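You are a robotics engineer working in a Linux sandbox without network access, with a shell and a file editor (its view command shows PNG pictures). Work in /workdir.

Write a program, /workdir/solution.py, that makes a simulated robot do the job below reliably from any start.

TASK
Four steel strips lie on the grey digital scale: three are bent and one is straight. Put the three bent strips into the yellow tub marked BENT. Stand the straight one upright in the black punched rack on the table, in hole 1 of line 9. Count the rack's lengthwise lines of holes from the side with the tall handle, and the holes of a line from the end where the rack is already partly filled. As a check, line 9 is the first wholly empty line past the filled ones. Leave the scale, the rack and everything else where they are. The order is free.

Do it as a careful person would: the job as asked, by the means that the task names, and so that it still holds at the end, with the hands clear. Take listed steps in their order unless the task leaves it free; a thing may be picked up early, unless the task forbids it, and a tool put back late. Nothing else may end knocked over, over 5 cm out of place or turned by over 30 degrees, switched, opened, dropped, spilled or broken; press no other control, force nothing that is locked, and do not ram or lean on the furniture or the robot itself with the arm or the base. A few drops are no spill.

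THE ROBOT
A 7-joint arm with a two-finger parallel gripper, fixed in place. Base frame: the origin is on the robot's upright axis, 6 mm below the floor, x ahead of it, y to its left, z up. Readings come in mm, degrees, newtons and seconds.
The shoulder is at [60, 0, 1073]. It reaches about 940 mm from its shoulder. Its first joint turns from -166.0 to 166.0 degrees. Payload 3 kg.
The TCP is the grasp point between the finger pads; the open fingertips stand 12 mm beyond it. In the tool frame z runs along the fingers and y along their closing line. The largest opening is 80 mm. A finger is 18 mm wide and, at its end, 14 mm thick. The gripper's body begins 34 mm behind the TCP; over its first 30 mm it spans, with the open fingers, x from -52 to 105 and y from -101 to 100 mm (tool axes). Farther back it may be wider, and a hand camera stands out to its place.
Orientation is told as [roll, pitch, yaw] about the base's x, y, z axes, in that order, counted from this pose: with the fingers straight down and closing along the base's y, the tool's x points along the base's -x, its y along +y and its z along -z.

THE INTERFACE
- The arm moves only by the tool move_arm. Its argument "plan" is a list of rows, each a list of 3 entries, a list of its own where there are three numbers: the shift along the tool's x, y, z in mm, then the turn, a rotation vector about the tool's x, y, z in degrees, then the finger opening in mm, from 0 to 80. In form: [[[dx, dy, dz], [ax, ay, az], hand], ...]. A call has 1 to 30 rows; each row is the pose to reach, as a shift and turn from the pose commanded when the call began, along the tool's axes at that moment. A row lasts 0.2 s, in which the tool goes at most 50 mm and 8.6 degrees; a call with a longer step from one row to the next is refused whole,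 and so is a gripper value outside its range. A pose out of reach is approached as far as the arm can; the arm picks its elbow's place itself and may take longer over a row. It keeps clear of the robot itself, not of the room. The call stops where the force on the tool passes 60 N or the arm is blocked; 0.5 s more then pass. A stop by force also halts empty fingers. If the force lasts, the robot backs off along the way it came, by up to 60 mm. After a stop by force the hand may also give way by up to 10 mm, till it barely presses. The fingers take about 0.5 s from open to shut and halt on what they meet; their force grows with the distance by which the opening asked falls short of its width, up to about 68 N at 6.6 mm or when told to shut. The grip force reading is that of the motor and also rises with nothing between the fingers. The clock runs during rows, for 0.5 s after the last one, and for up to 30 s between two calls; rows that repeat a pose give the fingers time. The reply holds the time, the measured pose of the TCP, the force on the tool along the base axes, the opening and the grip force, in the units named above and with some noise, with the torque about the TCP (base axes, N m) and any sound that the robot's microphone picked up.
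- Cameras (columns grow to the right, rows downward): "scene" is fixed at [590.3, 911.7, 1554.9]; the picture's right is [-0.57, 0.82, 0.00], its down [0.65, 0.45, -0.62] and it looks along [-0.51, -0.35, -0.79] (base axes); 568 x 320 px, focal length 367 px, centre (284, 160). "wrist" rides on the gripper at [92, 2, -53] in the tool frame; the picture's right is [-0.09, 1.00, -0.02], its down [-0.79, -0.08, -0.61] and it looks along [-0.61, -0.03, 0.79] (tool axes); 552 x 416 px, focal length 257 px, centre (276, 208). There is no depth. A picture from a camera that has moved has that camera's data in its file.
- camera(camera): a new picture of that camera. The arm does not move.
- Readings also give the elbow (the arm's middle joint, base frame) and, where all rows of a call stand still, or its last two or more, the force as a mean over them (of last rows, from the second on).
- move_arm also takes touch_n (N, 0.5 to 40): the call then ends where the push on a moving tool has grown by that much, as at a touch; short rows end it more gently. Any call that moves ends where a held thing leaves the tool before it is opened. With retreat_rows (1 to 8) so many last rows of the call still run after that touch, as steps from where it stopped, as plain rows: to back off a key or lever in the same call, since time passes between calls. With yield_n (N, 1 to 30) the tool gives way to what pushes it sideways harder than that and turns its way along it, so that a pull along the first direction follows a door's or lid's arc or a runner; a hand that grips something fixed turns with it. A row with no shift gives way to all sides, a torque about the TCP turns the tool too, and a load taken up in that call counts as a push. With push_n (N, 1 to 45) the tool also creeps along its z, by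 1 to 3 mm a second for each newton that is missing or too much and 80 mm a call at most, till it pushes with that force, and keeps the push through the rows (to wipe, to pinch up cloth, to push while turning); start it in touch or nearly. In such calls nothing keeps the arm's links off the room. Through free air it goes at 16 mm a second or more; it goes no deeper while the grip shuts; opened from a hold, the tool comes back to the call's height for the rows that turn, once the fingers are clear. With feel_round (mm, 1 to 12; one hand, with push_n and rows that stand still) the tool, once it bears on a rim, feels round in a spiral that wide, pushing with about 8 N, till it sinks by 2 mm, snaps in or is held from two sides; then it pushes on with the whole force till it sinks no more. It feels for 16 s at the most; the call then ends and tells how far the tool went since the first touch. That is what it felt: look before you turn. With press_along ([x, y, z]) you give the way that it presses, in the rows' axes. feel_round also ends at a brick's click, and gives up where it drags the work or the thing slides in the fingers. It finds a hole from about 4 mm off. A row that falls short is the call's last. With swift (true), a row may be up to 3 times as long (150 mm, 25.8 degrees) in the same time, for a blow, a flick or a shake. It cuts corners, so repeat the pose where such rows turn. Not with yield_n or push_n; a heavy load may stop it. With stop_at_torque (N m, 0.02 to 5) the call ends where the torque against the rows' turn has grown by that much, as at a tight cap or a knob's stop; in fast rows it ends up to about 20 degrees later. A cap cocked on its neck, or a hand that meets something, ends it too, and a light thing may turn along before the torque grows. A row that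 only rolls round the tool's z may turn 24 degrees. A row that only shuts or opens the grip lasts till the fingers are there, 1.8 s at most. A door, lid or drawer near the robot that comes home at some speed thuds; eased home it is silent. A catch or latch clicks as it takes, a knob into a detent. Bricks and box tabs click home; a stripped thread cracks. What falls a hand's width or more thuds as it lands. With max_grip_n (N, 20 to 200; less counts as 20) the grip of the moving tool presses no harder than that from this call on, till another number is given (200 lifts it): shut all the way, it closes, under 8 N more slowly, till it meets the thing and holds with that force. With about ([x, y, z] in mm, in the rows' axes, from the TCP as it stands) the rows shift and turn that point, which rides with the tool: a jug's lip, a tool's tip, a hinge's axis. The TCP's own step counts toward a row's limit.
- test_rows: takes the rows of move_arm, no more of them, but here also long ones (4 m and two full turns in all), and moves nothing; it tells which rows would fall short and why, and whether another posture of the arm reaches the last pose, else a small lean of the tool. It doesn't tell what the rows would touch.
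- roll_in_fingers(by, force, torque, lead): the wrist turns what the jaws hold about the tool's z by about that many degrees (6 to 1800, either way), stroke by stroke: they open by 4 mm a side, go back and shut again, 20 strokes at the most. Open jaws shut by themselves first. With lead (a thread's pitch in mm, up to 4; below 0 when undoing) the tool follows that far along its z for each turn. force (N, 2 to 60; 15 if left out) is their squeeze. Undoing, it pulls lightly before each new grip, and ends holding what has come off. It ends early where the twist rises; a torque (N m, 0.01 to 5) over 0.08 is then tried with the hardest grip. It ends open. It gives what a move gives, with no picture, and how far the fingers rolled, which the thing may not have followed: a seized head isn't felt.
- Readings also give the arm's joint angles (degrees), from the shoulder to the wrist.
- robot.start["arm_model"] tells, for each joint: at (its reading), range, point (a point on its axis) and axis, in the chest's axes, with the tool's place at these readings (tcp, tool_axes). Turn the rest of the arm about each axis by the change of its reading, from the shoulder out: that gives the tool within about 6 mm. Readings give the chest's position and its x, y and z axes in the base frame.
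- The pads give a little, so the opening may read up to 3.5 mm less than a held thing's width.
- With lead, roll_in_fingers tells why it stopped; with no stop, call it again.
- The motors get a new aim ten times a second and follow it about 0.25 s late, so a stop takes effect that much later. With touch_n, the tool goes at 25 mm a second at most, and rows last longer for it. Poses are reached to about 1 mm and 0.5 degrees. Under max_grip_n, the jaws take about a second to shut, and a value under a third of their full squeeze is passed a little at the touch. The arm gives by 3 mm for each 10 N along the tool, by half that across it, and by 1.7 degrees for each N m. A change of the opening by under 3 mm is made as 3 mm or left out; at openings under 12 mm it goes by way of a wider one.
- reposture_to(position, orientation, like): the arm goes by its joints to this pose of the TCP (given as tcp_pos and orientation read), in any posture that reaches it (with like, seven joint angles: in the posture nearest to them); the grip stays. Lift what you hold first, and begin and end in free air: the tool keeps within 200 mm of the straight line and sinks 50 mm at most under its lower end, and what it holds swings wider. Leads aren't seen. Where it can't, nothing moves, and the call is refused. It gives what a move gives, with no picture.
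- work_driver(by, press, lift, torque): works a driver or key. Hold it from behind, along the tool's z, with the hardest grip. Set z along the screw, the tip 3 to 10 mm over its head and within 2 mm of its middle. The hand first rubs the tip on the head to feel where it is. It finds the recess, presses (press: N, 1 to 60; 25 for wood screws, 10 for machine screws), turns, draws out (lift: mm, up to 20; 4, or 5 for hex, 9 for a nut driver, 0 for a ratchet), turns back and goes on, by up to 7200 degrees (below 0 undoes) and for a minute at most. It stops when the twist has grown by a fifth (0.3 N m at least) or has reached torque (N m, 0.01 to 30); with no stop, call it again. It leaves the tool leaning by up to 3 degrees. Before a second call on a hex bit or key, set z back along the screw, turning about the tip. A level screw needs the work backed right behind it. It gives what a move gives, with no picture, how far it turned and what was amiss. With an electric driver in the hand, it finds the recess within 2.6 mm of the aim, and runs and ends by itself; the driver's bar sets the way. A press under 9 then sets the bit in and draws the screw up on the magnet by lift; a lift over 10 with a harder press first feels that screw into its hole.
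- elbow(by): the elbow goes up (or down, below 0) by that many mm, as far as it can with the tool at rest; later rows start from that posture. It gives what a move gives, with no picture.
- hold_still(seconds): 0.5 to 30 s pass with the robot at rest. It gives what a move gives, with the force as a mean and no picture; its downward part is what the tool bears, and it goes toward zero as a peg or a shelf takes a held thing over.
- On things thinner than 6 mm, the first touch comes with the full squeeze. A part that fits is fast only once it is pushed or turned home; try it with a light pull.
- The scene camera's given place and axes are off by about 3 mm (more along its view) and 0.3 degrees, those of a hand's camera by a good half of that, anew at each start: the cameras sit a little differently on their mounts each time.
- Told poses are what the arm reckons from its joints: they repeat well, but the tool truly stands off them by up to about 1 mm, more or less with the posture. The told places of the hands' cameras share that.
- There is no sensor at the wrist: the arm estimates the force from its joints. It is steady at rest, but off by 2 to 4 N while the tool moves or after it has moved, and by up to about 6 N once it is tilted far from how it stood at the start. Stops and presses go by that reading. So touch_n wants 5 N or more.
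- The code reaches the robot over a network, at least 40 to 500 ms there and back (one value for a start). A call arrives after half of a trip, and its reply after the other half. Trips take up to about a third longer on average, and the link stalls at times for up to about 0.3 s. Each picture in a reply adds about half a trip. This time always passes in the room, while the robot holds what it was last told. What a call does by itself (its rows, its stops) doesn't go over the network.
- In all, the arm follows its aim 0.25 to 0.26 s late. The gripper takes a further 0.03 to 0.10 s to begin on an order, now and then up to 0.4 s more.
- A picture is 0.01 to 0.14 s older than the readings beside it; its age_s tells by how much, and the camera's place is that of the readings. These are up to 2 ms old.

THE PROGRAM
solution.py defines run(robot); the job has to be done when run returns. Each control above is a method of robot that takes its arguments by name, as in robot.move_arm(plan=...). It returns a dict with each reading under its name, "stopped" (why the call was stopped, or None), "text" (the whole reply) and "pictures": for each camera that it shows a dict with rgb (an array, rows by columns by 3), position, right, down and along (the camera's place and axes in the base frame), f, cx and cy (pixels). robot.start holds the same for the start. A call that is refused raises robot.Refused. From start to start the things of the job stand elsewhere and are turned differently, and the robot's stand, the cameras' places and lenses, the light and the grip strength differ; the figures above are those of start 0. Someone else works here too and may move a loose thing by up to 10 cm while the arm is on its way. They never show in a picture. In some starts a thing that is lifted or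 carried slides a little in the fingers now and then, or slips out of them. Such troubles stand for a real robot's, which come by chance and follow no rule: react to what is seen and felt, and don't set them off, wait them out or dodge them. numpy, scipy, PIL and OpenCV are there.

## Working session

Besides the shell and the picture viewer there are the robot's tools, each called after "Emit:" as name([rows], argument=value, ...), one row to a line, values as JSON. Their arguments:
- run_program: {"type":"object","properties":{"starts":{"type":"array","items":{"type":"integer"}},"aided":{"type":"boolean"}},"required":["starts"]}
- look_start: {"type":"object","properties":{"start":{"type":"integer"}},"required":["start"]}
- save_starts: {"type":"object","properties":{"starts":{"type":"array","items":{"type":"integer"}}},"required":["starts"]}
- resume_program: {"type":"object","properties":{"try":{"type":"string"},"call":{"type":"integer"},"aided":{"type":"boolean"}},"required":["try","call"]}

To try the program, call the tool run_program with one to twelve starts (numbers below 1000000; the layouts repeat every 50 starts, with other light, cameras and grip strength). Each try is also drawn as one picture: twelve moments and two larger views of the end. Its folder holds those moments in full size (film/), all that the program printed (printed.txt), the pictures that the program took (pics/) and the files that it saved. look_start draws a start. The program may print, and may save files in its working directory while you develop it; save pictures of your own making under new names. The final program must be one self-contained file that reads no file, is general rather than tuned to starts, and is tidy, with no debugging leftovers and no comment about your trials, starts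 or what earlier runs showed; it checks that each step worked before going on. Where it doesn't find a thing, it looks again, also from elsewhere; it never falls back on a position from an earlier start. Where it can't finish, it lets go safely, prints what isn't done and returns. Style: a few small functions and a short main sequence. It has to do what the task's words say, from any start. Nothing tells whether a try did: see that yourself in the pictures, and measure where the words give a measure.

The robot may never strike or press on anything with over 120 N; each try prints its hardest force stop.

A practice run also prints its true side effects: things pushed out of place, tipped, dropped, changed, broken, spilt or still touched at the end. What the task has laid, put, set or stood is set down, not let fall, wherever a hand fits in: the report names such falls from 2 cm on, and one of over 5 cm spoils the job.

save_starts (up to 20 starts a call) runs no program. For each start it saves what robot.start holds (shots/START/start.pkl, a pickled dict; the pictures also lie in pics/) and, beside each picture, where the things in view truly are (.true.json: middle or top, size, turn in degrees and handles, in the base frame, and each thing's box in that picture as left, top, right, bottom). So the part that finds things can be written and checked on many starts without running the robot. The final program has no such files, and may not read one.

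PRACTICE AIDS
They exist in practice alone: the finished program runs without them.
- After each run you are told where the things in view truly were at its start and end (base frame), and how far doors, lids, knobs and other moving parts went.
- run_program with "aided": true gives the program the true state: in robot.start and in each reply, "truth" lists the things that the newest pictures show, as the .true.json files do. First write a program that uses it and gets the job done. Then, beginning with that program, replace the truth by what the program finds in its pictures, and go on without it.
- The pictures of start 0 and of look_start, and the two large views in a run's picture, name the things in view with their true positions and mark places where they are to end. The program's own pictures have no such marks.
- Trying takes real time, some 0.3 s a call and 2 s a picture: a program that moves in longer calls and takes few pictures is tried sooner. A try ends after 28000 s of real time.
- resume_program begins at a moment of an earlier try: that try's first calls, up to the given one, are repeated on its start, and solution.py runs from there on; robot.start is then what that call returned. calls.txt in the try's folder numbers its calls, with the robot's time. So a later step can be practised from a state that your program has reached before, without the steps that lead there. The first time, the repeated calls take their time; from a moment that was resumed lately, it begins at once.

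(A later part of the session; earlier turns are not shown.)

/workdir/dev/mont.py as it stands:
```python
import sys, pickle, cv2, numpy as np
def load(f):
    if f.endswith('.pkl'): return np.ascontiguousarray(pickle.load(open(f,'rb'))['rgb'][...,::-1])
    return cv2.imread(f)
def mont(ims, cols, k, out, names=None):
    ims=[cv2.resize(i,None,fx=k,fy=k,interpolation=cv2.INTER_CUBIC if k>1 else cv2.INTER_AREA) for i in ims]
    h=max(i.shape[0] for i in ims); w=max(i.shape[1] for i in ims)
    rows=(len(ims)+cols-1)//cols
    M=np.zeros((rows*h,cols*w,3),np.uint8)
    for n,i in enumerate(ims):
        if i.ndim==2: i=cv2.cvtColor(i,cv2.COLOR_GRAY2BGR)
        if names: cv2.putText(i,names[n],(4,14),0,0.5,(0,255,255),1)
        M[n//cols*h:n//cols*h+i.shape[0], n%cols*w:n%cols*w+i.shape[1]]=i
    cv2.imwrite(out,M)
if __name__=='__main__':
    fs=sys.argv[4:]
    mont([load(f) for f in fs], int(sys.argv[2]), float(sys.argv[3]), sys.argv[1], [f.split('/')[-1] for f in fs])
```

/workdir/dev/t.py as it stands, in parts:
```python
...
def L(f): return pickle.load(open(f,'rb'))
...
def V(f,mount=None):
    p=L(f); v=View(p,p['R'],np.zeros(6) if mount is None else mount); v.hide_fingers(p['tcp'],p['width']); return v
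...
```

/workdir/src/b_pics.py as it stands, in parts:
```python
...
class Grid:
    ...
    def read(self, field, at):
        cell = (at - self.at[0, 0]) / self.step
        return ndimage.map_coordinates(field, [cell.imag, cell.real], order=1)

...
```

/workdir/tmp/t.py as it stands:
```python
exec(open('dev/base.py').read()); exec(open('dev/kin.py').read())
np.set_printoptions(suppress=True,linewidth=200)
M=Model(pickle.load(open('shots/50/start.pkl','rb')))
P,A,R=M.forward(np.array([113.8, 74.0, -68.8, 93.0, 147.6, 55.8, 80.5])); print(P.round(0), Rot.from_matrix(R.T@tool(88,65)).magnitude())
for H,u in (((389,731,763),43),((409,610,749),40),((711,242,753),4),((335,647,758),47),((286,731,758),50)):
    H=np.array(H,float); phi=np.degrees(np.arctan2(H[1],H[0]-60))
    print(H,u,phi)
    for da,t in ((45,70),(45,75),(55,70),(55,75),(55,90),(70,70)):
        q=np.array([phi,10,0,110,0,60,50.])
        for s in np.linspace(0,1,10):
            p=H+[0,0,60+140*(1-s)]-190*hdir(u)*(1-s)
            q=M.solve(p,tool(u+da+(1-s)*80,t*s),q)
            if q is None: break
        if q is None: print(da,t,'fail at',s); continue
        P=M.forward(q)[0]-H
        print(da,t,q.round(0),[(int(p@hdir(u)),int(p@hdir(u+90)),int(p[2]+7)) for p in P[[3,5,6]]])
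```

Emit:
run_program(starts=[0,59,27], aided=true)

```text
start 0: the program ran to its end; ended at 196 s after 108 calls; force stops 0; side effects: none; picture: runs/009_start0/film.png
truly, at the start (base frame, mm): fallen strip middle [228.0, 666.0, 775.0], turned -36.0 degrees; next free hole in row nine top [389.0, 731.0, 763.0], turned 43.0 degrees; bent strip middle [330.0, 614.0, 775.0], turned -55.0 degrees; reject tub middle [51.0, 777.0, 781.0], turned 136.0 degrees; bent strip middle [172.0, 605.0, 775.0], turned -2.0 degrees; bent strip middle [284.0, 557.0, 775.0], turned 15.0 degrees; digital scale tare button middle [142.0, 630.0, 776.0], slid to -0.0 (shut 0.0, open 2.0); digital scale middle [242.0, 613.0, 765.0], turned -132.0 degrees
truly, at the end (base frame, mm): fallen strip middle [389.0, 733.0, 795.0], turned 105.0 degrees; next free hole in row nine top [389.0, 731.0, 763.0], turned 43.0 degrees; bent strip middle [52.0, 774.0, 761.0], turned -132.0 degrees; reject tub middle [51.0, 777.0, 781.0], turned 136.0 degrees; bent strip middle [30.0, 796.0, 761.0], turned 46.0 degrees; bent strip middle [71.0, 755.0, 761.0], turned -131.0 degrees; steel strip middle [396.0, 752.0, 795.0], turned -104.0 degrees; steel strip middle [374.0, 746.0, 795.0], turned -47.0 degrees; steel strip middle [387.0, 754.0, 795.0], turned 11.0 degrees; steel strip middle [407.0, 760.0, 795.0], turned 11.0 degrees; steel strip middle [373.0, 755.0, 795.0], turned -103.0 degrees; steel strip middle [393.0, 762.0, 795.0], turned -169.0 degrees; steel strip middle [382.0, 766.0, 795.0], turned -47.0 degrees; steel strip middle [362.0, 758.0, 795.0], turned -102.0 degrees; steel strip middle [405.0, 772.0, 795.0], turned -169.0 degrees; steel strip middle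 [415.0, 770.0, 795.0], turned 77.0 degrees
truly, parts that move: digital scale tare button slides from 0 (shut) to 2 (open) mm: -0 at the start, -0 to -0 on the way, -0 at the end
end 3 True (388.4+731.1j) 806.2 touch -0.75|touch 0.1|touch -0.1|touch -0.35|depth 0.0 0.0 43.01 219

start 59: the program ran to its end; ended at 554 s after 267 calls; force stops 0; side effects: none; picture: runs/009_start59/film.png
truly, at the start (base frame, mm): fallen strip middle [192.0, 616.0, 770.0], turned -31.0 degrees; next free hole in row nine top [286.0, 731.0, 758.0], turned 50.0 degrees; bent strip middle [202.0, 644.0, 770.0], turned -29.0 degrees; reject tub middle [-4.0, 722.0, 776.0], turned 43.0 degrees; bent strip middle [111.0, 642.0, 770.0], turned -48.0 degrees; bent strip middle [202.0, 523.0, 770.0], turned 179.0 degrees; digital scale middle [152.0, 597.0, 760.0], turned -129.0 degrees; steel strip middle [202.0, 698.0, 752.0], turned 151.0 degrees; steel strip middle [197.0, 703.0, 754.0], turned 154.0 degrees
truly, at the end (base frame, mm): fallen strip middle [288.0, 732.0, 790.0], turned 121.0 degrees; next free hole in row nine top [286.0, 731.0, 758.0], turned 50.0 degrees; bent strip middle [8.0, 749.0, 756.0], turned -60.0 degrees; reject tub middle [-4.0, 722.0, 776.0], turned 43.0 degrees; bent strip middle [-4.0, 730.0, 756.0], turned -62.0 degrees; bent strip middle [-26.0, 715.0, 756.0], turned -64.0 degrees; steel strip middle [291.0, 754.0, 790.0], turned -98.0 degrees; steel strip middle [281.0, 754.0, 790.0], turned 18.0 degrees; steel strip middle [270.0, 745.0, 790.0], turned -40.0 degrees; steel strip middle [301.0, 763.0, 790.0], turned 18.0 degrees; steel strip middle [286.0, 763.0, 790.0], turned -162.0 degrees; steel strip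 middle [268.0, 753.0, 790.0], turned -96.0 degrees; steel strip middle [275.0, 766.0, 790.0], turned -40.0 degrees; steel strip middle [298.0, 774.0, 790.0], turned -162.0 degrees; steel strip middle [286.0, 775.0, 790.0], turned 18.0 degrees; steel strip middle [308.0, 773.0, 790.0], turned 83.0 degrees
truly, parts that move: digital scale tare button slides from 0 (shut) to 2 (open) mm: -0 at the start, -0 to -0 on the way, -0 at the end
Starting a step afresh: the hand doesn't get down into the tub.
Starting a step afresh: the fingers shut on nothing.
Starting a step afresh: the strip isn't seen where it lay.
Starting a step afresh: the arm falls short of a pose.
Starting a step afresh: the fingers shut on nothing.
Starting a step afresh: the arm falls short of a pose.
Starting a step afresh: the fingers shut on nothing.
Starting a step afresh: the fingers shut on nothing.
end 3 True (286.7+731.5j) 800.4 touch -0.07|touch 0.3|touch -0.4|touch 18.01|touch 17.91|touch 18.01|touch 18.0|touch 0.4|touch -0.25|depth 0.0 0.0 -0.84|depth -3.0 0.0 41.14 675

start 27: the program ran to its end; ended at 234 s after 108 calls; force stops 0; side effects: none; picture: runs/009_start27/film.png
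truly, at the start (base frame, mm): fallen strip middle [513.0, 253.0, 765.0], turned -82.0 degrees; next free hole in row nine top [711.0, 242.0, 753.0], turned 4.0 degrees; bent strip middle [517.0, 191.0, 765.0], turned 46.0 degrees; reject tub middle [469.0, 504.0, 771.0], turned 96.0 degrees; bent strip middle [468.0, 253.0, 765.0], turned 26.0 degrees; bent strip middle [586.0, 273.0, 765.0], turned 18.0 degrees; digital scale middle [522.0, 268.0, 755.0], turned -164.0 degrees; digital scale tare button middle [445.0, 335.0, 765.0], slid to -0.0 (shut 0.0, open 2.0); steel strip middle [636.0, 304.0, 752.0], turned 127.0 degrees; steel strip middle [638.0, 296.0, 747.0], turned 124.0 degrees; steel strip middle [642.0, 301.0, 748.0], turned 137.0 degrees; steel strip middle [651.0, 312.0, 751.0], turned 132.0 degrees; steel strip middle [646.0, 318.0, 750.0], turned 158.0 degrees; steel strip middle [648.0, 314.0, 748.0], turned 125.0 degrees; steel strip middle [661.0, 307.0, 752.0], turned 125.0 degrees; steel strip middle [724.0, 261.0, 785.0], turned -28.0 degrees
truly, at the end (base frame, mm): fallen strip middle [712.0, 242.0, 785.0], turned -174.0 degrees; next free hole in row nine top [711.0, 242.0, 753.0], turned 4.0 degrees; bent strip middle [472.0, 480.0, 751.0], turned 4.0 degrees; reject tub middle [469.0, 504.0, 771.0], turned 96.0 degrees; bent strip middle [472.0, 510.0, 751.0], turned 24.0 degrees; bent strip middle [460.0, 523.0, 751.0], turned -159.0 degrees; steel strip middle [709.0, 263.0, 785.0], turned -86.0 degrees; steel strip middle [714.0, 271.0, 785.0], turned -143.0 degrees; steel strip middle [707.0, 280.0, 785.0], turned -142.0 degrees; steel strip middle [724.0, 261.0, 785.0], turned -28.0 degrees; steel strip middle [721.0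, 283.0, 785.0], turned 94.0 degrees; steel strip middle [728.0, 274.0, 785.0], turned -86.0 degrees; steel strip middle [730.0, 254.0, 785.0], turned -144.0 degrees; steel strip middle [714.0, 293.0, 785.0], turned 94.0 degrees; steel strip middle [734.0, 264.0, 785.0], turned 152.0 degrees; steel strip middle [708.0, 301.0, 785.0], turned -143.0 degrees
truly, parts that move: digital scale tare button slides from 0 (shut) to 2 (open) mm: -0 at the start, -0 to -0 on the way, -0 at the end
end 3 True (711.2+241.6j) 795.5 touch -1.03|touch 0.1|touch -0.1|touch 0.05|depth 0.0 0.0 42.78 267
```

```bash
cd /workdir; grep -n '!!' runs/009_start59/log.txt | head -20; awk 'NR>=78 && NR<=185' runs/009_start59/log.txt | cut -c1-190
```

```text
55:!! Starting a step afresh: the hand doesn't get down into the tub.
148:!! Starting a step afresh: the fingers shut on nothing.
174:!! Starting a step afresh: the strip isn't seen where it lay.
202:!! Starting a step afresh: the arm falls short of a pose.
230:!! Starting a step afresh: the fingers shut on nothing.
258:!! Starting a step afresh: the arm falls short of a pose.
286:!! Starting a step afresh: the fingers shut on nothing.
315:!! Starting a step afresh: the fingers shut on nothing.
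406:!! end 3 True (286.7+731.5j) 800.4 touch -0.07|touch 0.3|touch -0.4|touch 18.01|touch 17.91|touch 18.01|touch 18.0|touch 0.4|touch -0.25|depth 0.0 0.0 -0.84|depth -3.0 0.0 41.14 675
go [200.9, 526.1, 826.1, 178.4, -0.4] 3  err [0.0, 0.1, -0.5] F [-0.7, 1.7, -0.4] w 6.8 q [76, 23, -1, 128, 1, 29, 75] t 83.9 
go [97.3, 640.4, 826.1, 320.8, 0.0] 19  err [-0.2, 0.3, 0.4] F [-0.1, 2.1, -0.1] w 4.0 q [62, 39, 27, 105, -25, 42, -38] t 88.6 
go [-4.5, 723.4, 818.1, 320.8, 0.0] 6  err [0.1, -0.7, -0.1] F [-0.5, 1.7, -0.8] w 4.0 q [75, 53, 26, 81, -26, 52, -33] t 90.7 
snap 15 108
   truth bent strip [-8.0, 731.0, 807.0] tool [-8.  -4.2 11. ] -54.0 0
   tub 0.64 0.89 -0.82
   tub at -4.4 722.87 42.59 801.7
go [-22.1, 706.6, 818.1, 312.6, 0.0] 2  err [0.5, 0.1, 0.2] F [-0.9, 0.7, -0.3] w 4.0 q [77, 50, 25, 85, -25, 50, -23] t 92.3 
go [-22.1, 706.6, 774.7, 312.6, 0.0] 11 T err [-0.6, -0.3, -0.4] F [-0.9, 1.4, 0.2] w 4.0 q [78, 55, 23, 84, -26, 47, -22] t 95.3 
   grip 14.0 14.1 -22.7 706.3 774.3
go [-22.7, 706.3, 866.7, 312.3, 0.1] 5  err [-0.1, 0.2, 0.0] F [-0.5, 1.8, -1.2] w 14.1 q [76, 46, 26, 86, -23, 54, -23] t 98.7 
snap 16 117
   tub 0.86 0.96 -0.8
   tub at -5.37 721.51 42.92 801.7
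go [191.8, 626.6, 931.6, 202.3, 16.0] 15  err [0.5, -0.4, 0.8] F [-1.5, 1.9, -2.0] w 80.0 q [66, 30, 11, 96, 8, 64, 49] t 102.8 
snap 17 120
go [158.5, 646.1, 931.6, 247.3, 16.0] 7  err [-0.8, 0.8, -0.9] F [-1.0, 1.7, -0.6] w 80.0 q [68, 37, 16, 84, -6, 75, 17] t 105.4 
snap 18 123
go [121.2, 636.4, 931.6, 292.3, 16.0] 6  err [0.5, 0.0, 0.8] F [-0.5, 1.5, -0.3] w 80.0 q [69, 34, 22, 90, -19, 74, -16] t 107.7 
snap 19 125
   scale 0.63 0.27 0.24
   strips S0.47@191+617j B0.42@108+637j B0.28@169+617j
   grasp 5.07 0.0 109.19 638.48 -44.79 0.0 20.0
go [109.2, 638.5, 848.7, 315.2, 0.0] 4  err [-0.1, -0.5, -0.1] F [-0.9, 0.6, 0.8] w 19.9 q [62, 36, 25, 106, -21, 42, -36] t 112.9 
snap 20 132
   hover 0.48 1.27
go [109.2, 638.5, 789.7, 315.2, 0.0] 4  err [-0.1, -0.1, -0.5] F [0.3, 0.6, -0.5] w 19.9 q [64, 42, 22, 105, -25, 38, -34] t 114.8 
go [109.2, 638.5, 759.7, 315.2, 0.0] 20 T err [-0.3, 0.2, 21.6] F [-0.5, 1.9, 0.6] w 19.9 q [64, 44, 22, 104, -25, 37, -34] t 117.1 stopped in row 8: the force on the tool changed by as much
   touch -0.4
   grip 0.0 8.2 108.9 638.6 781.3
go [108.9, 638.6, 825.5, 315.1, -0.2] 3  err [-0.1, 0.6, 0.3] F [-0.8, 0.4, 0.2] w 8.2 q [63, 39, 24, 105, -23, 41, -36] t 120.0 
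go [95.2, 642.1, 825.5, 321.7, 0.0] 1  err [0.1, -0.6, -0.8] F [0.2, 0.6, -0.5] w 8.2 q [63, 39, 25, 105, -25, 41, -39] t 121.1 
go [-5.4, 721.5, 817.5, 321.7, 0.0] 6  err [-0.6, 0.1, -0.2] F [-0.2, 0.7, 0.3] w 8.1 q [76, 53, 25, 81, -25, 52, -33] t 123.2 
snap 21 145
   truth bent strip [-4.0, 726.0, 806.0] tool [-1.2 -4.7 11.3] -42.0 1
   tub 0.65 0.87 -0.75
   tub at -4.01 723.3 42.4 801.3
go [-4.0, 723.3, 817.5, 312.4, 0.0] 2  err [0.6, 0.9, 0.4] F [-0.5, 0.4, 0.1] w 8.1 q [77, 53, 23, 80, -24, 52, -26] t 124.8 
go [-4.0, 723.3, 774.3, 312.4, 0.0] 11 T err [0.4, -0.6, -0.5] F [0.0, 0.6, 0.9] w 7.0 q [78, 57, 22, 79, -25, 49, -25] t 127.8 
   grip 15.0 15.0 -3.9 722.8 774.0
go [-3.9, 722.8, 866.3, 312.3, -0.2] 5  err [-0.5, -0.2, 0.0] F [-1.6, 1.3, -0.8] w 15.0 q [76, 48, 25, 82, -22, 55, -26] t 131.2 
snap 22 155
   tub 0.83 0.94 -0.8
   tub at -5.75 721.36 42.95 801.3
go [196.5, 618.7, 931.2, 188.4, 16.0] 17  err [0.3, -0.1, 0.8] F [-1.2, 1.2, -1.4] w 80.0 q [65, 27, 10, 102, 12, 59, 59] t 135.8 
snap 23 159
go [170.5, 644.9, 931.2, 231.4, 16.0] 6  err [0.0, -0.1, -0.3] F [-1.9, 0.3, -0.3] w 80.0 q [68, 36, 13, 86, 0, 73, 28] t 138.2 
snap 24 161
go [131.9, 645.7, 931.2, 276.4, 16.0] 7  err [-0.3, 0.7, -0.1] F [-0.3, 1.1, -0.9] w 80.0 q [70, 37, 18, 86, -14, 76, -4] t 140.7 
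snap 25 163
   scale 0.71 0.19 0.34
   strips S0.43@191+617j B0.32@169+616j
go [170.2, 643.4, 931.4, 231.5, 16.0] 7  err [0.0, 0.1, 0.1] F [-1.8, 1.6, -0.9] w 80.0 q [68, 36, 14, 87, -1, 72, 28] t 146.3 
snap 26 171
go [131.6, 644.2, 931.4, 276.5, 16.0] 7  err [0.3, -0.2, 0.3] F [-1.8, 0.5, -0.6] w 80.0 q [69, 36, 19, 86, -14, 75, -4] t 148.9 
snap 27 173
go [13.5, 708.7, 1011.9, 242.8, 8.0] 5  err [-0.1, 0.5, -0.5] F [-0.5, 0.7, 0.0] w 80.0 q [80, 39, 18, 71, -7, 78, 35] t 151.0 
snap 28 175
   strips B0.40@203+675j S0.34@156+807j S0.32@64+679j S0.33@112+520j S0.30@179+745j S0.28@198+702j S0.25@137+728j S0.26@195+722j
   strips
   strips B0.67@-29+714j B0.54@-8+726j
   strips S0.45@201+673j B0.36@73+680j S0.26@191+699j B0.26@120+511j S0.24@131+726j B0.24@73+549j
   grasp -11.21 2.6 197.42 683.28 297.25 -18.0 15.0
go [195.2, 687.6, 850.5, 297.2, -18.0] 9  err [0.1, 0.1, 0.0] F [-0.6, 0.0, 0.5] w 14.5 q [51, 42, 28, 103, -12, 26, -36] t 166.0 
snap 29 196
   hover 0.4 0.91
go [195.2, 687.6, 791.5, 297.2, -18.0] 4  err [-0.3, 0.3, -0.3] F [0.0, 0.2, 0.5] w 14.5 q [54, 49, 25, 100, -14, 22, -36] t 168.0 
go [195.2, 687.6, 761.5, 297.2, -18.0] 20 T err [0.1, -0.1, 22.0] F [0.4, 0.5, 0.3] w 14.5 q [54, 50, 24, 100, -14, 22, -35] t 170.0 stopped in row 7: the force on the tool changed by as muc
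   touch 18.01
   grip 0.0 0.0 195.3 687.6 783.6
!! Starting a step afresh: the fingers shut on nothing.
   grip 14.0 13.9 195.3 687.6 783.6
go [195.3, 687.6, 881.3, 297.0, -17.7] 5  err [0.3, -0.2, 0.3] F [-0.2, -0.4, -0.6] w 13.9 q [50, 39, 30, 103, -11, 30, -36] t 175.1 
go [194.2, 623.1, 931.2, 194.4, 16.0] 15  err [-0.3, -0.1, -0.3] F [-0.4, 1.7, -1.7] w 80.0 q [65, 29, 11, 99, 10, 61, 55] t 178.9 
snap 30 206
go [163.9, 647.0, 931.2, 239.4, 16.0] 6  err [0.9, -0.1, -0.7] F [-1.1, 1.0, -1.1] w 80.0 q [67, 37, 16, 85, -4, 74, 23] t 181.2 
snap 31 209
go [125.6, 642.5, 931.2, 284.4, 16.0] 6  err [-0.5, 0.0, -0.1] F [-1.4, 0.6, 0.0] w 80.0 q [69, 36, 21, 88, -18, 75, -9] t 183.5 
snap 32 211
   scale 0.68 0.21 0.3
   strips S0.48@192+617j S0.33@156+604j B0.22@124+725j
go [170.2, 643.4, 931.4, 231.5, 16.0] 8  err [0.3, -0.7, 0.6] F [-2.6, 1.7, -1.3] w 80.0 q [67, 36, 14, 87, -1, 72, 28] t 189.1 
snap 33 218
go [131.6, 644.2, 931.4, 276.5, 16.0] 6  err [-0.5, 0.9, -0.8] F [-1.1, 1.0, -0.5] w 80.0 q [70, 37, 19, 86, -15, 75, -4] t 191.6 
snap 34 220
go [13.5, 708.7, 1011.9, 242.8, 8.0] 5  err [-0.2, -0.1, 0.2] F [-0.8, 2.7, -0.6] w 80.0 q [80, 39, 18, 71, -7, 79, 35] t 193.7 
snap 35 222
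   strips B0.40@203+674j S0.37@155+810j S0.33@112+520j S0.32@196+740j S0.31@51+664j S0.28@198+704j S0.21@166+756j
   strips
   strips B0.66@-29+713j B0.54@-8+727j
   strips S0.38@202+672j B0.35@78+683j B0.26@112+518j B0.24@141+723j S0.24@191+699j
   grasp -10.0 0.17 76.7 683.26 53.87 0.0 15.0
go [73.9, 684.4, 855.4, 406.4, 0.4] 22  err [0.4, 1.0, 0.5] F [-0.2, 0.9, 0.6] w 15.1 q [56, 47, 39, 93, -36, 52, -118] t 210.9 
go [76.7, 683.3, 848.3, 413.9, 0.0] 1  err [0.2, -0.2, -0.6] F [-1.0, 0.5, 0.2] w 15.1 q [56, 48, 40, 93, -37, 53, -124] t 212.0 
snap 36 246
   hover 0.12 3.64
!! Starting a step afresh: the strip isn't seen where it lay.
go [76.9, 683.1, 881.3, 413.7, 0.1] 2  err [0.3, -0.7, 0.0] F [-0.3, 1.5, 0.4] w 15.1 q [54, 45, 42, 94, -35, 54, -125] t 213.5 
go [163.2, 641.9, 919.2, 253.4, 12.2] 22  err [0.0, 0.2, 1.1] F [-1.5, 1.3, -1.8] w 80.0 q [66, 35, 17, 91, -9, 68, 13] t 218.7 
go [190.5, 629.0, 931.2, 202.4, 16.0] 7  err [-0.0, 0.5, -0.3] F [-1.7, 1.6, -1.3] w 80.0 q [64, 31, 13, 96, 7, 64, 50] t 221.0 
snap 37 253
go [157.2, 648.4, 931.2, 247.4, 16.0] 6  err [-0.2, 0.1, -0.2] F [-1.3, 1.2, -1.5] w 80.0 q [68, 38, 16, 84, -6, 75, 17] t 223.3 
snap 38 256
go [119.9, 638.6, 931.2, 292.4, 16.0] 6  err [-0.5, 0.2, 0.3] F [-1.1, 1.4, 0.0] w 80.0 q [69, 35, 22, 90, -19, 74, -16] t 225.7 
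snap 39 258
   scale 0.66 0.22 0.22
   strips S0.50@191+617j B0.33@159+609j
go [170.2, 643.4, 931.4, 231.5, 16.0] 9  err [0.6, -0.3, -0.2] F [-1.6, 2.0, -0.7] w 80.0 q [66, 36, 15, 87, -2, 72, 29] t 231.3 
```

View /workdir/runs/009_start0/film.png

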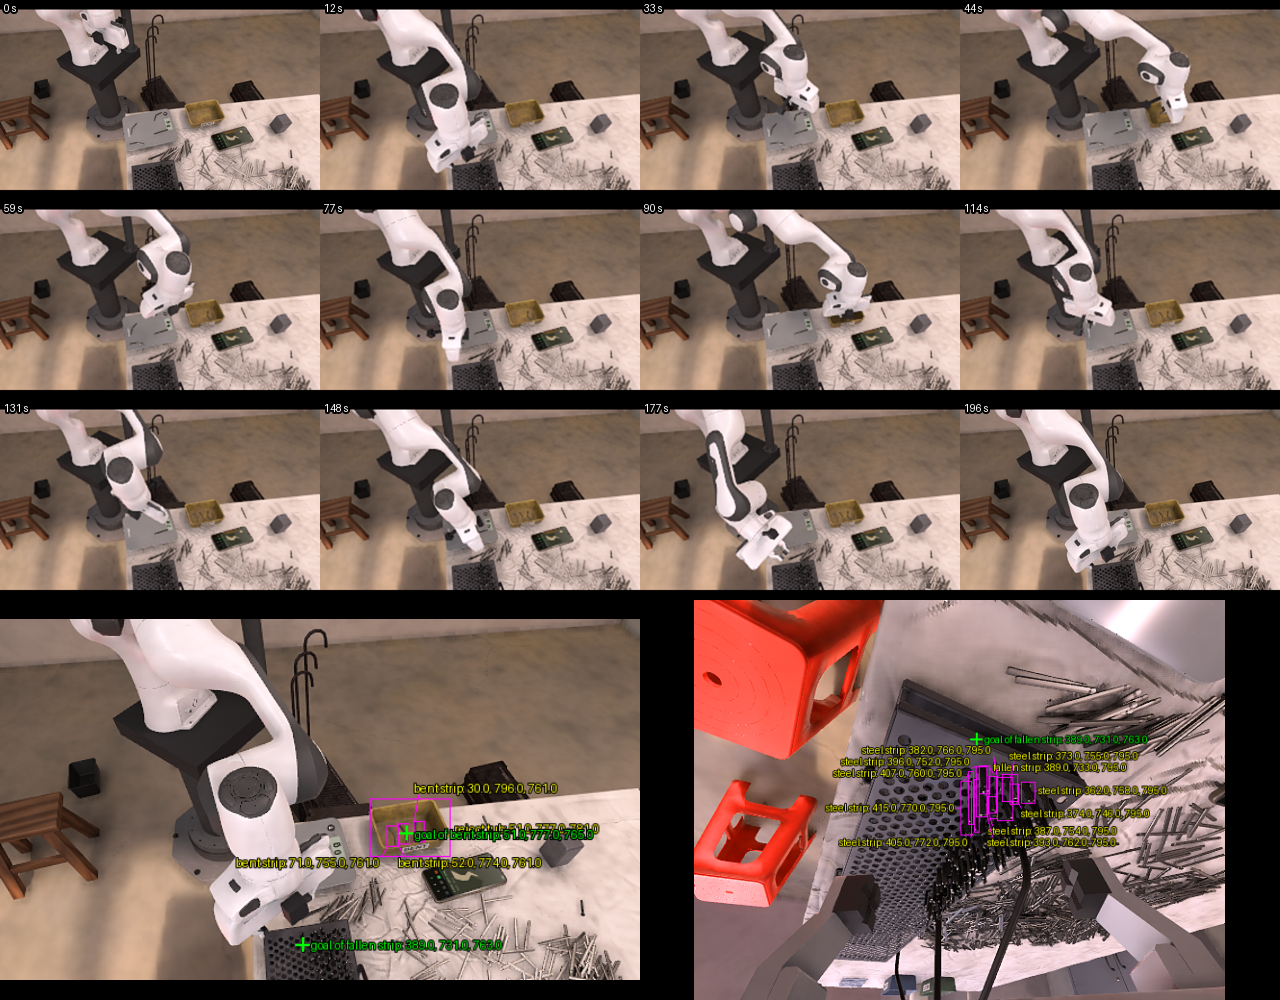

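```bash
cd /workdir && awk 'NR>=28 && NR<=78' runs/009_start59/log.txt | cut -c1-230; echo ...; awk 'NR>=186 && NR<=406' runs/009_start59/log.txt | grep -v '^snap' | grep -v '^go.*16.0\] ' | cut -c1-170 | tail -85
```

```text
   tub 1.0 1.0 -0.96
   tub at -4.52 721.66 42.87 801.47
go [196.2, 617.2, 931.4, 188.5, 16.0] 8  err [0.2, -0.2, -0.1] F [-1.5, 1.1, -1.7] w 80.0 q [67, 27, 8, 102, 13, 59, 59] t 22.5 
snap 6 25
go [170.2, 643.4, 931.4, 231.5, 16.0] 6  err [-0.4, 0.0, 0.4] F [-1.2, 1.2, -0.5] w 80.0 q [69, 35, 12, 87, 1, 72, 28] t 24.8 
snap 7 27
go [131.6, 644.2, 931.4, 276.5, 16.0] 6  err [-0.0, -0.4, -0.2] F [-0.8, 1.3, -1.5] w 80.0 q [71, 36, 17, 86, -13, 75, -5] t 27.1 
snap 8 30
   scale 0.68 0.2 0.37
   strips S0.61@191+615j B0.57@199+639j B0.52@201+526j B0.39@108+637j
   grasp 4.54 2.17 224.81 634.09 -10.75 0.0 20.0
go [224.8, 634.1, 848.5, 349.3, 0.0] 10  err [0.2, 0.2, 0.1] F [-0.6, 1.7, -0.9] w 19.9 q [51, 39, 27, 102, -24, 45, -79] t 33.6 
snap 9 38
   hover 0.68 2.61
go [224.8, 634.1, 789.5, 349.3, 0.0] 4  err [0.5, -0.3, -0.1] F [-0.8, 1.9, 0.1] w 19.9 q [53, 45, 24, 101, -27, 40, -78] t 35.5 
go [224.8, 634.1, 759.5, 349.3, 0.0] 20 T err [0.2, -0.1, 21.9] F [-1.0, 1.8, 0.1] w 19.9 q [53, 46, 24, 100, -27, 40, -78] t 38.0 stopped in row 9: the force on the tool changed by as much a
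   touch -0.07
   grip 0.0 3.8 225.1 634.0 781.5
go [225.1, 634.0, 825.5, 349.0, -0.0] 3  err [-0.3, -0.9, -0.6] F [0.2, 0.9, 0.4] w 3.8 q [52, 41, 26, 102, -25, 43, -78] t 40.9 
go [96.8, 639.9, 825.5, 321.1, 0.0] 6  err [-0.5, -0.1, -0.2] F [-0.6, 0.3, -1.0] w 3.8 q [65, 38, 23, 106, -22, 40, -41] t 43.0 
go [-4.5, 721.7, 817.5, 321.1, 0.0] 6  err [0.8, 0.6, -0.2] F [1.4, 1.4, -1.0] w 3.8 q [78, 52, 22, 81, -23, 51, -34] t 45.0 
snap 10 54
   truth bent strip [-22.0, 741.0, 806.0] tool [-26.   -3.   11.3] -51.0 0
   tub 0.65 0.89 -0.81
   tub at -4.52 723.42 42.35 801.5
go [-22.3, 707.2, 817.5, 312.4, 0.0] 2  err [-0.6, 0.3, 0.5] F [-0.1, 1.4, 0.3] w 3.8 q [80, 50, 21, 86, -22, 49, -24] t 46.6 
go [-22.3, 707.2, 774.5, 312.4, 0.0] 11 T err [-0.9, 1.4, 37.9] F [-0.6, 0.3, 0.8] w 3.8 q [80, 50, 21, 85, -22, 48, -24] t 48.0 stopped in row 4: the force on the tool changed by as much a
!! Starting a step afresh: the hand doesn't get down into the tub.
go [-23.2, 708.6, 836.5, 312.2, -0.2] 2  err [0.2, -1.4, 0.4] F [-0.3, 1.1, -0.7] w 3.8 q [79, 48, 22, 85, -21, 51, -24] t 49.3 
go [151.3, 595.9, 836.9, 312.2, -0.2] 9  err [0.3, -0.0, -0.5] F [-1.2, 0.9, -0.7] w 3.8 q [59, 31, 23, 115, -19, 37, -38] t 52.0 
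go [151.6, 595.9, 836.4, 226.3, 0.0] 12  err [-0.2, 0.5, 0.2] F [0.2, 0.6, -0.7] w 3.8 q [74, 29, 8, 116, -6, 35, 39] t 55.4 
go [151.3, 595.9, 783.5, 226.3, 0.0] 14 T err [0.1, 1.0, 1.7] F [-0.9, 1.3, 0.1] w 3.8 q [76, 36, 5, 114, -6, 30, 39] t 59.2 stopped in row 15: the force on the tool changed by as much 
   grip 14.0 13.8 151.4 596.9 785.2
go [151.4, 596.9, 866.5, 226.3, -0.3] 5  err [0.4, 0.7, 0.7] F [-0.8, 0.7, 0.0] w 13.8 q [75, 26, 6, 116, -5, 39, 38] t 62.6 
go [195.3, 620.5, 931.4, 194.3, 16.0] 5  err [-0.4, -0.7, -0.4] F [-1.5, 0.3, -1.9] w 79.8 q [68, 28, 7, 100, 13, 61, 53] t 64.5 
snap 11 79
go [165.0, 644.4, 931.4, 239.3, 16.0] 6  err [0.5, 0.5, -0.3] F [-1.0, 0.9, -1.0] w 79.8 q [70, 36, 12, 86, -2, 74, 22] t 66.8 
snap 12 81
go [126.7, 640.0, 931.4, 284.3, 16.0] 7  err [0.1, -0.6, -0.3] F [-1.1, 1.2, 0.1] w 79.8 q [73, 34, 16, 89, -14, 73, -11] t 69.3 
snap 13 83
   scale 0.67 0.25 0.33
   strips B0.50@201+527j S0.48@191+616j B0.39@108+637j B0.32@161+610j
   grasp 5.69 0.0 200.65 525.84 178.72 0.0 20.0
go [200.7, 525.8, 848.5, 178.7, 0.0] 15  err [0.3, -0.2, 0.5] F [-0.5, 1.6, -0.1] w 19.8 q [75, 20, 0, 129, 0, 31, 76] t 76.9 
snap 14 91
   hover 0.31 2.29
go [200.7, 525.8, 789.5, 178.7, 0.0] 4  err [-0.3, 0.1, -0.3] F [-0.1, 0.9, 0.5] w 19.8 q [75, 28, 0, 127, 0, 25, 77] t 78.8 
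go [200.7, 525.8, 759.5, 178.7, 0.0] 20 T err [0.3, 0.3, 22.3] F [-1.3, 1.1, 1.7] w 19.8 q [77, 30, -2, 127, 1, 23, 76] t 81.0 stopped in row 8: the force on the tool changed by as much a
   touch 0.3
   grip 0.0 6.8 200.9 526.1 781.7
go [200.9, 526.1, 826.1, 178.4, -0.4] 3  err [0.0, 0.1, -0.5] F [-0.7, 1.7, -0.4] w 6.8 q [76, 23, -1, 128, 1, 29, 75] t 83.9 
...
go [195.6, 687.4, 761.5, 295.3, -18.0] 20 T err [0.2, -0.2, 22.0] F [-0.7, 1.9, 1.0] w 15.0 q [67, 46, 12, 101, 8, 20, -48] t 378.3 stopped in row 8: the force on the too
   touch 18.01
   grip 0.0 0.0 195.7 687.2 783.4
!! Starting a step afresh: the fingers shut on nothing.
   grip 14.0 13.9 195.6 688.2 783.6
go [195.6, 688.2, 881.3, 295.3, -17.8] 5  err [0.3, -0.6, -0.1] F [-0.5, 2.0, -0.4] w 13.9 q [65, 35, 14, 103, 8, 29, -46] t 383.1 
   scale 0.71 0.19 0.35
   strips S0.46@191+617j B0.31@170+617j
go [13.5, 708.7, 1011.9, 242.8, 8.0] 5  err [-0.2, -0.2, -0.7] F [-0.7, 2.0, -0.9] w 80.0 q [93, 37, -1, 72, 4, 78, 29] t 401.6 
   strips B0.38@203+675j S0.32@113+520j B0.31@196+742j S0.29@157+811j S0.30@196+702j S0.29@54+668j B0.23@207+736j S0.27@-27+505j
   strips
   strips B0.68@-29+714j B0.55@-8+727j
   strips S0.35@67+676j S0.36@201+673j S0.30@194+698j B0.25@110+519j B0.23@72+549j B0.21@143+722j
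   grasp -10.81 3.03 226.33 663.17 -45.73 0.0 15.0
go [226.3, 663.2, 848.3, 314.3, 0.0] 10  err [0.1, -0.7, -0.3] F [-1.1, 1.8, 0.2] w 14.8 q [70, 40, 6, 95, -6, 46, -55] t 417.4 
   hover 0.28 1.59
go [226.3, 663.2, 789.3, 314.3, 0.0] 4  err [-0.2, 0.2, 0.0] F [-0.6, 1.7, 0.4] w 14.8 q [72, 46, 5, 94, -5, 40, -55] t 419.4 
go [226.3, 663.2, 759.3, 314.3, 0.0] 21 T err [-0.3, 0.3, 22.0] F [-0.5, 0.8, 0.8] w 14.8 q [72, 47, 5, 94, -5, 40, -55] t 421.9 stopped in row 9: the force on the tool c
   touch 18.0
   grip 0.0 0.0 226.0 663.5 781.3
!! Starting a step afresh: the fingers shut on nothing.
   grip 14.0 13.9 226.0 663.5 781.3
go [226.0, 663.5, 881.3, 314.2, -0.2] 6  err [-0.1, -0.1, 0.2] F [-0.5, 1.6, -0.3] w 13.9 q [70, 36, 6, 95, -5, 48, -55] t 426.9 
   scale 0.69 0.2 0.3
   strips S0.52@192+617j B0.33@168+616j
go [13.5, 708.7, 1011.9, 242.8, 8.0] 5  err [-1.5, -0.9, -0.8] F [-1.2, 1.8, -0.6] w 80.0 q [93, 37, 0, 72, 4, 78, 29] t 446.0 
   strips S0.43@199+701j B0.36@203+675j S0.33@113+520j S0.29@64+680j B0.30@189+738j B0.25@169+804j S0.23@129+733j B0.25@-33+844j
   strips
   strips B0.69@-29+713j B0.56@-9+727j
   strips S0.40@60+669j S0.39@197+696j S0.39@202+672j B0.26@112+518j B0.24@156+738j B0.22@141+723j B0.22@67+553j
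   grasp 7.5 0.83 160.96 608.76 -135.48 0.0 20.0
go [161.0, 608.8, 848.3, 224.5, 0.0] 7  err [1.5, 0.8, 0.5] F [-1.5, 0.9, 1.2] w 20.1 q [87, 30, -7, 112, 6, 39, 32] t 461.6 
   hover 0.34 0.91
go [161.0, 608.8, 789.3, 224.5, 0.0] 4  err [-0.6, -0.1, 0.1] F [-0.2, 0.6, 0.5] w 20.1 q [86, 37, -6, 111, 7, 32, 32] t 463.5 
go [161.0, 608.8, 759.3, 224.5, 0.0] 21 T err [-0.7, 0.2, 22.4] F [0.2, 0.9, 1.3] w 20.1 q [87, 38, -6, 111, 6, 32, 32] t 465.8 stopped in row 8: the force on the tool ch
   touch 0.4
   grip 0.0 3.8 160.3 609.0 781.7
go [160.3, 609.0, 825.8, 224.4, -0.1] 3  err [0.5, -0.9, -0.5] F [-0.3, 1.2, -0.5] w 3.8 q [86, 32, -6, 112, 6, 36, 32] t 468.7 
go [95.5, 641.9, 825.8, 321.9, 0.0] 13  err [-0.3, 0.4, -0.3] F [-1.1, 1.3, -0.2] w 3.8 q [74, 36, 13, 106, -13, 39, -47] t 472.2 
go [-5.8, 721.4, 817.8, 321.9, 0.0] 6  err [-0.5, -1.2, -0.4] F [-0.4, 1.6, 0.8] w 3.8 q [84, 50, 14, 82, -14, 50, -40] t 474.3 
   truth bent strip [-13.0, 729.0, 808.0] tool [-10.7  -2.9   9.4] -50.0 3
   tub 0.65 0.86 -0.82
   tub at -4.12 722.94 42.47 801.7
go [13.6, 739.1, 817.8, 312.5, 0.0] 2  err [-0.1, 0.9, 0.4] F [-0.5, 0.9, -0.2] w 3.8 q [85, 53, 12, 76, -12, 52, -33] t 475.9 
go [13.6, 739.1, 774.7, 312.5, 0.0] 11 T err [0.2, -0.3, 0.4] F [-0.4, 1.7, 0.8] w 3.8 q [85, 58, 12, 74, -13, 50, -33] t 479.0 
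   grip 14.0 13.8 13.8 738.8 775.2
go [13.8, 738.8, 866.7, 312.4, 0.1] 5  err [-0.3, -0.3, -0.1] F [-0.5, 1.0, 0.2] w 13.8 q [85, 48, 11, 77, -10, 56, -33] t 482.3 
   tub 0.83 0.92 -0.87
   tub at -5.01 721.76 42.73 801.7
   scale 0.66 0.17 0.21
   strips S0.65@191+616j
   grasp 7.5 0.0 215.82 599.4 -33.27 -20.0 20.0
go [212.2, 601.8, 851.1, 326.7, -20.0] 7  err [-0.2, -0.9, 0.1] F [-1.6, 2.8, -0.8] w 19.9 q [48, 32, 26, 116, 12, 31, -86] t 497.1 
   hover 0.53 0.5
go [212.2, 601.8, 792.1, 326.7, -20.0] 4  err [-0.1, -0.1, -0.6] F [-0.4, 1.6, 0.1] w 19.9 q [50, 39, 24, 114, 12, 25, -89] t 499.0 
go [212.2, 601.8, 780.6, 326.7, -20.0] 8 T err [0.3, 0.8, 3.2] F [-0.1, 1.5, -0.2] w 19.9 q [50, 40, 24, 114, 11, 25, -89] t 501.6 stopped in row 9: the force on the tool
   touch -0.25
   grip 0.0 3.8 212.5 602.6 783.8
go [212.5, 602.6, 829.7, 326.7, -20.0] 3  err [-0.4, -0.3, -0.4] F [-0.8, 2.7, -1.0] w 3.8 q [49, 34, 25, 115, 12, 29, -87] t 504.5 
go [150.5, 598.3, 839.7, 181.4, 0.0] 20  err [0.6, -0.2, -0.1] F [1.2, 1.2, 1.0] w 3.8 q [107, 32, -26, 114, 23, 39, 65] t 509.4 
go [150.5, 598.3, 873.5, 121.4, 70.0] 13  err [-0.5, 0.4, 0.7] F [0.3, 3.7, 2.2] w 3.8 q [76, 26, -4, 127, 118, 56, 27] t 512.9 
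go [275.0, 657.3, 879.5, 95.0, 70.0] 6  err [0.2, -0.4, -0.8] F [0.4, 3.2, 4.9] w 3.8 q [75, 33, -7, 114, 141, 43, 25] t 514.9 
   truth fallen strip [274.0, 672.0, 854.0] tool [-18.1   0.   22.6] -89.0 93
   rack 343.0 69.0 22.68 19.58 0.05 0.21 0.26 0.2
go [287.5, 718.3, 872.9, 95.0, 70.0] 3  err [-0.7, -0.1, 1.0] F [-0.1, 2.7, 3.8] w 3.8 q [76, 41, -7, 99, 138, 38, 32] t 516.8 
   truth fallen strip [286.0, 734.0, 849.0] tool [-18.    0.6  23.3] -85.0 93
   adjust 0.33 -0.26 0.56 -1.02 1.04 0.1 0.02 -0.06 0.2 -0.11 -0.19
   rack at 286.67 731.47 50.23 800.38 43.0 5.92 0.0 11.79
go [287.8, 718.4, 867.9, 95.0, 70.0] 1  err [0.6, 0.1, -0.2] F [0.4, 3.2, 4.7] w 3.8 q [76, 42, -7, 98, 138, 39, 31] t 518.3 
go [287.8, 718.4, 849.9, 95.0, 70.0] 12 T err [1.1, -0.1, 8.8] F [1.7, 2.5, 5.9] w 3.8 q [76, 43, -7, 98, 139, 39, 30] t 520.8 stopped in row 9: the force on the tool cha
   depth 0.0 0.0 -0.84
go [287.8, 718.4, 862.7, 95.0, 70.0] 1  err [-0.8, 0.7, 0.0] F [0.8, 1.7, 3.9] w 3.8 q [76, 43, -7, 98, 138, 38, 31] t 521.8 
go [287.8, 718.4, 863.4, 95.0, 67.0] 1  err [-0.2, -0.2, 0.1] F [0.9, 2.8, 4.5] w 3.8 q [76, 43, -7, 97, 136, 36, 33] t 522.9 
go [287.8, 718.4, 850.5, 95.0, 67.0] 9 T err [-0.2, -0.3, -0.0] F [0.5, 3.0, 5.1] w 3.8 q [76, 44, -7, 97, 136, 36, 33] t 525.5 
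go [287.8, 718.4, 813.5, 95.0, 67.0] 19 T err [0.8, -0.4, 3.9] F [1.1, 3.4, 5.7] w 3.8 q [75, 48, -6, 95, 138, 37, 30] t 530.1 stopped in row 20: the force on the tool ch
   depth -3.0 0.0 41.14
   grip 14.0 13.7 288.6 718.0 817.4
go [290.4, 698.1, 825.4, 95.0, 67.0] 3  err [-0.5, -0.1, -0.2] F [1.0, 3.5, 4.0] w 13.7 q [74, 45, -6, 100, 138, 39, 28] t 533.1 
go [289.9, 698.0, 880.4, 95.1, 66.9] 3  err [0.9, -0.4, -0.5] F [1.3, 2.9, 4.2] w 13.7 q [74, 38, -5, 102, 135, 36, 32] t 534.5 
go [150.5, 598.3, 894.7, 121.4, 70.0] 5  err [-0.9, 0.3, 0.6] F [0.5, 3.2, 2.2] w 13.7 q [74, 22, -2, 128, 117, 54, 28] t 536.4 
go [150.5, 598.3, 894.7, 181.4, 0.0] 13  err [1.1, 0.4, 0.6] F [-0.7, 1.6, -0.2] w 13.7 q [100, 24, -19, 115, 11, 43, 72] t 539.9 
go [317.0, 731.7, 915.9, 181.5, -4.0] 22  err [-0.2, -1.1, -0.1] F [-0.6, 1.2, -0.5] w 80.0 q [83, 53, -19, 64, 12, 64, 65] t 550.7 
go [292.9, 737.3, 916.5, 261.5, -4.0] 11  err [0.2, -0.3, 0.0] F [0.1, 1.3, 0.7] w 80.0 q [75, 49, -3, 68, 4, 59, -11] t 554.0 
   hole change 0.22 0.14 0.25 0.54 0.16 0.16 0.23 0.18 0.18 0.24 0.14 0.12
!! end 3 True (286.7+731.5j) 800.4 touch -0.07|touch 0.3|touch -0.4|touch 18.01|touch 17.91|touch 18.01|touch 18.0|touch 0.4|touch -0.25|depth 0.0 0.0 -0.84|depth -3.0 0.
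```

```bash
cd /workdir && cat >> dev/t.py <<'E'
def RV(run,n):
    p=L(glob.glob(f'/workdir/runs/{run}/{n:02d}_v.pkl')[0]); return V(f'/workdir/runs/{run}/{n:02d}_v.pkl',p['mount'])
def show(run,ns,cols=3,scale=1,crop=None,out='/workdir/tmp/a.png'):
    ims=[RV(run,n).rgb[...,::-1] for n in ns]
    if crop: ims=[i[crop[1]:crop[3],crop[0]:crop[2]] for i in ims]
    tile(ims,cols,scale,out)
def tile(ims,cols=3,scale=1,out='/workdir/tmp/a.png'):
    ims=[np.uint8(np.clip(i,0,255)) for i in ims]; ims=[np.dstack([i]*3) if i.ndim==2 else i for i in ims]
    ims=[cv2.resize(np.ascontiguousarray(i),None,fx=scale,fy=scale,interpolation=cv2.INTER_CUBIC if scale>1 else cv2.INTER_AREA) for i in ims]
    while len(ims)%cols: ims.append(ims[0]*0)
    cv2.imwrite(out,np.vstack([np.hstack(ims[k:k+cols]) for k in range(0,len(ims),cols)]))
E
python3 - <<'E'
exec(open('/workdir/dev/t.py').read())
show('009_start59',[7,23,24,25,26,28],cols=2,scale=1.3)
E
```

```text
(no output)
```

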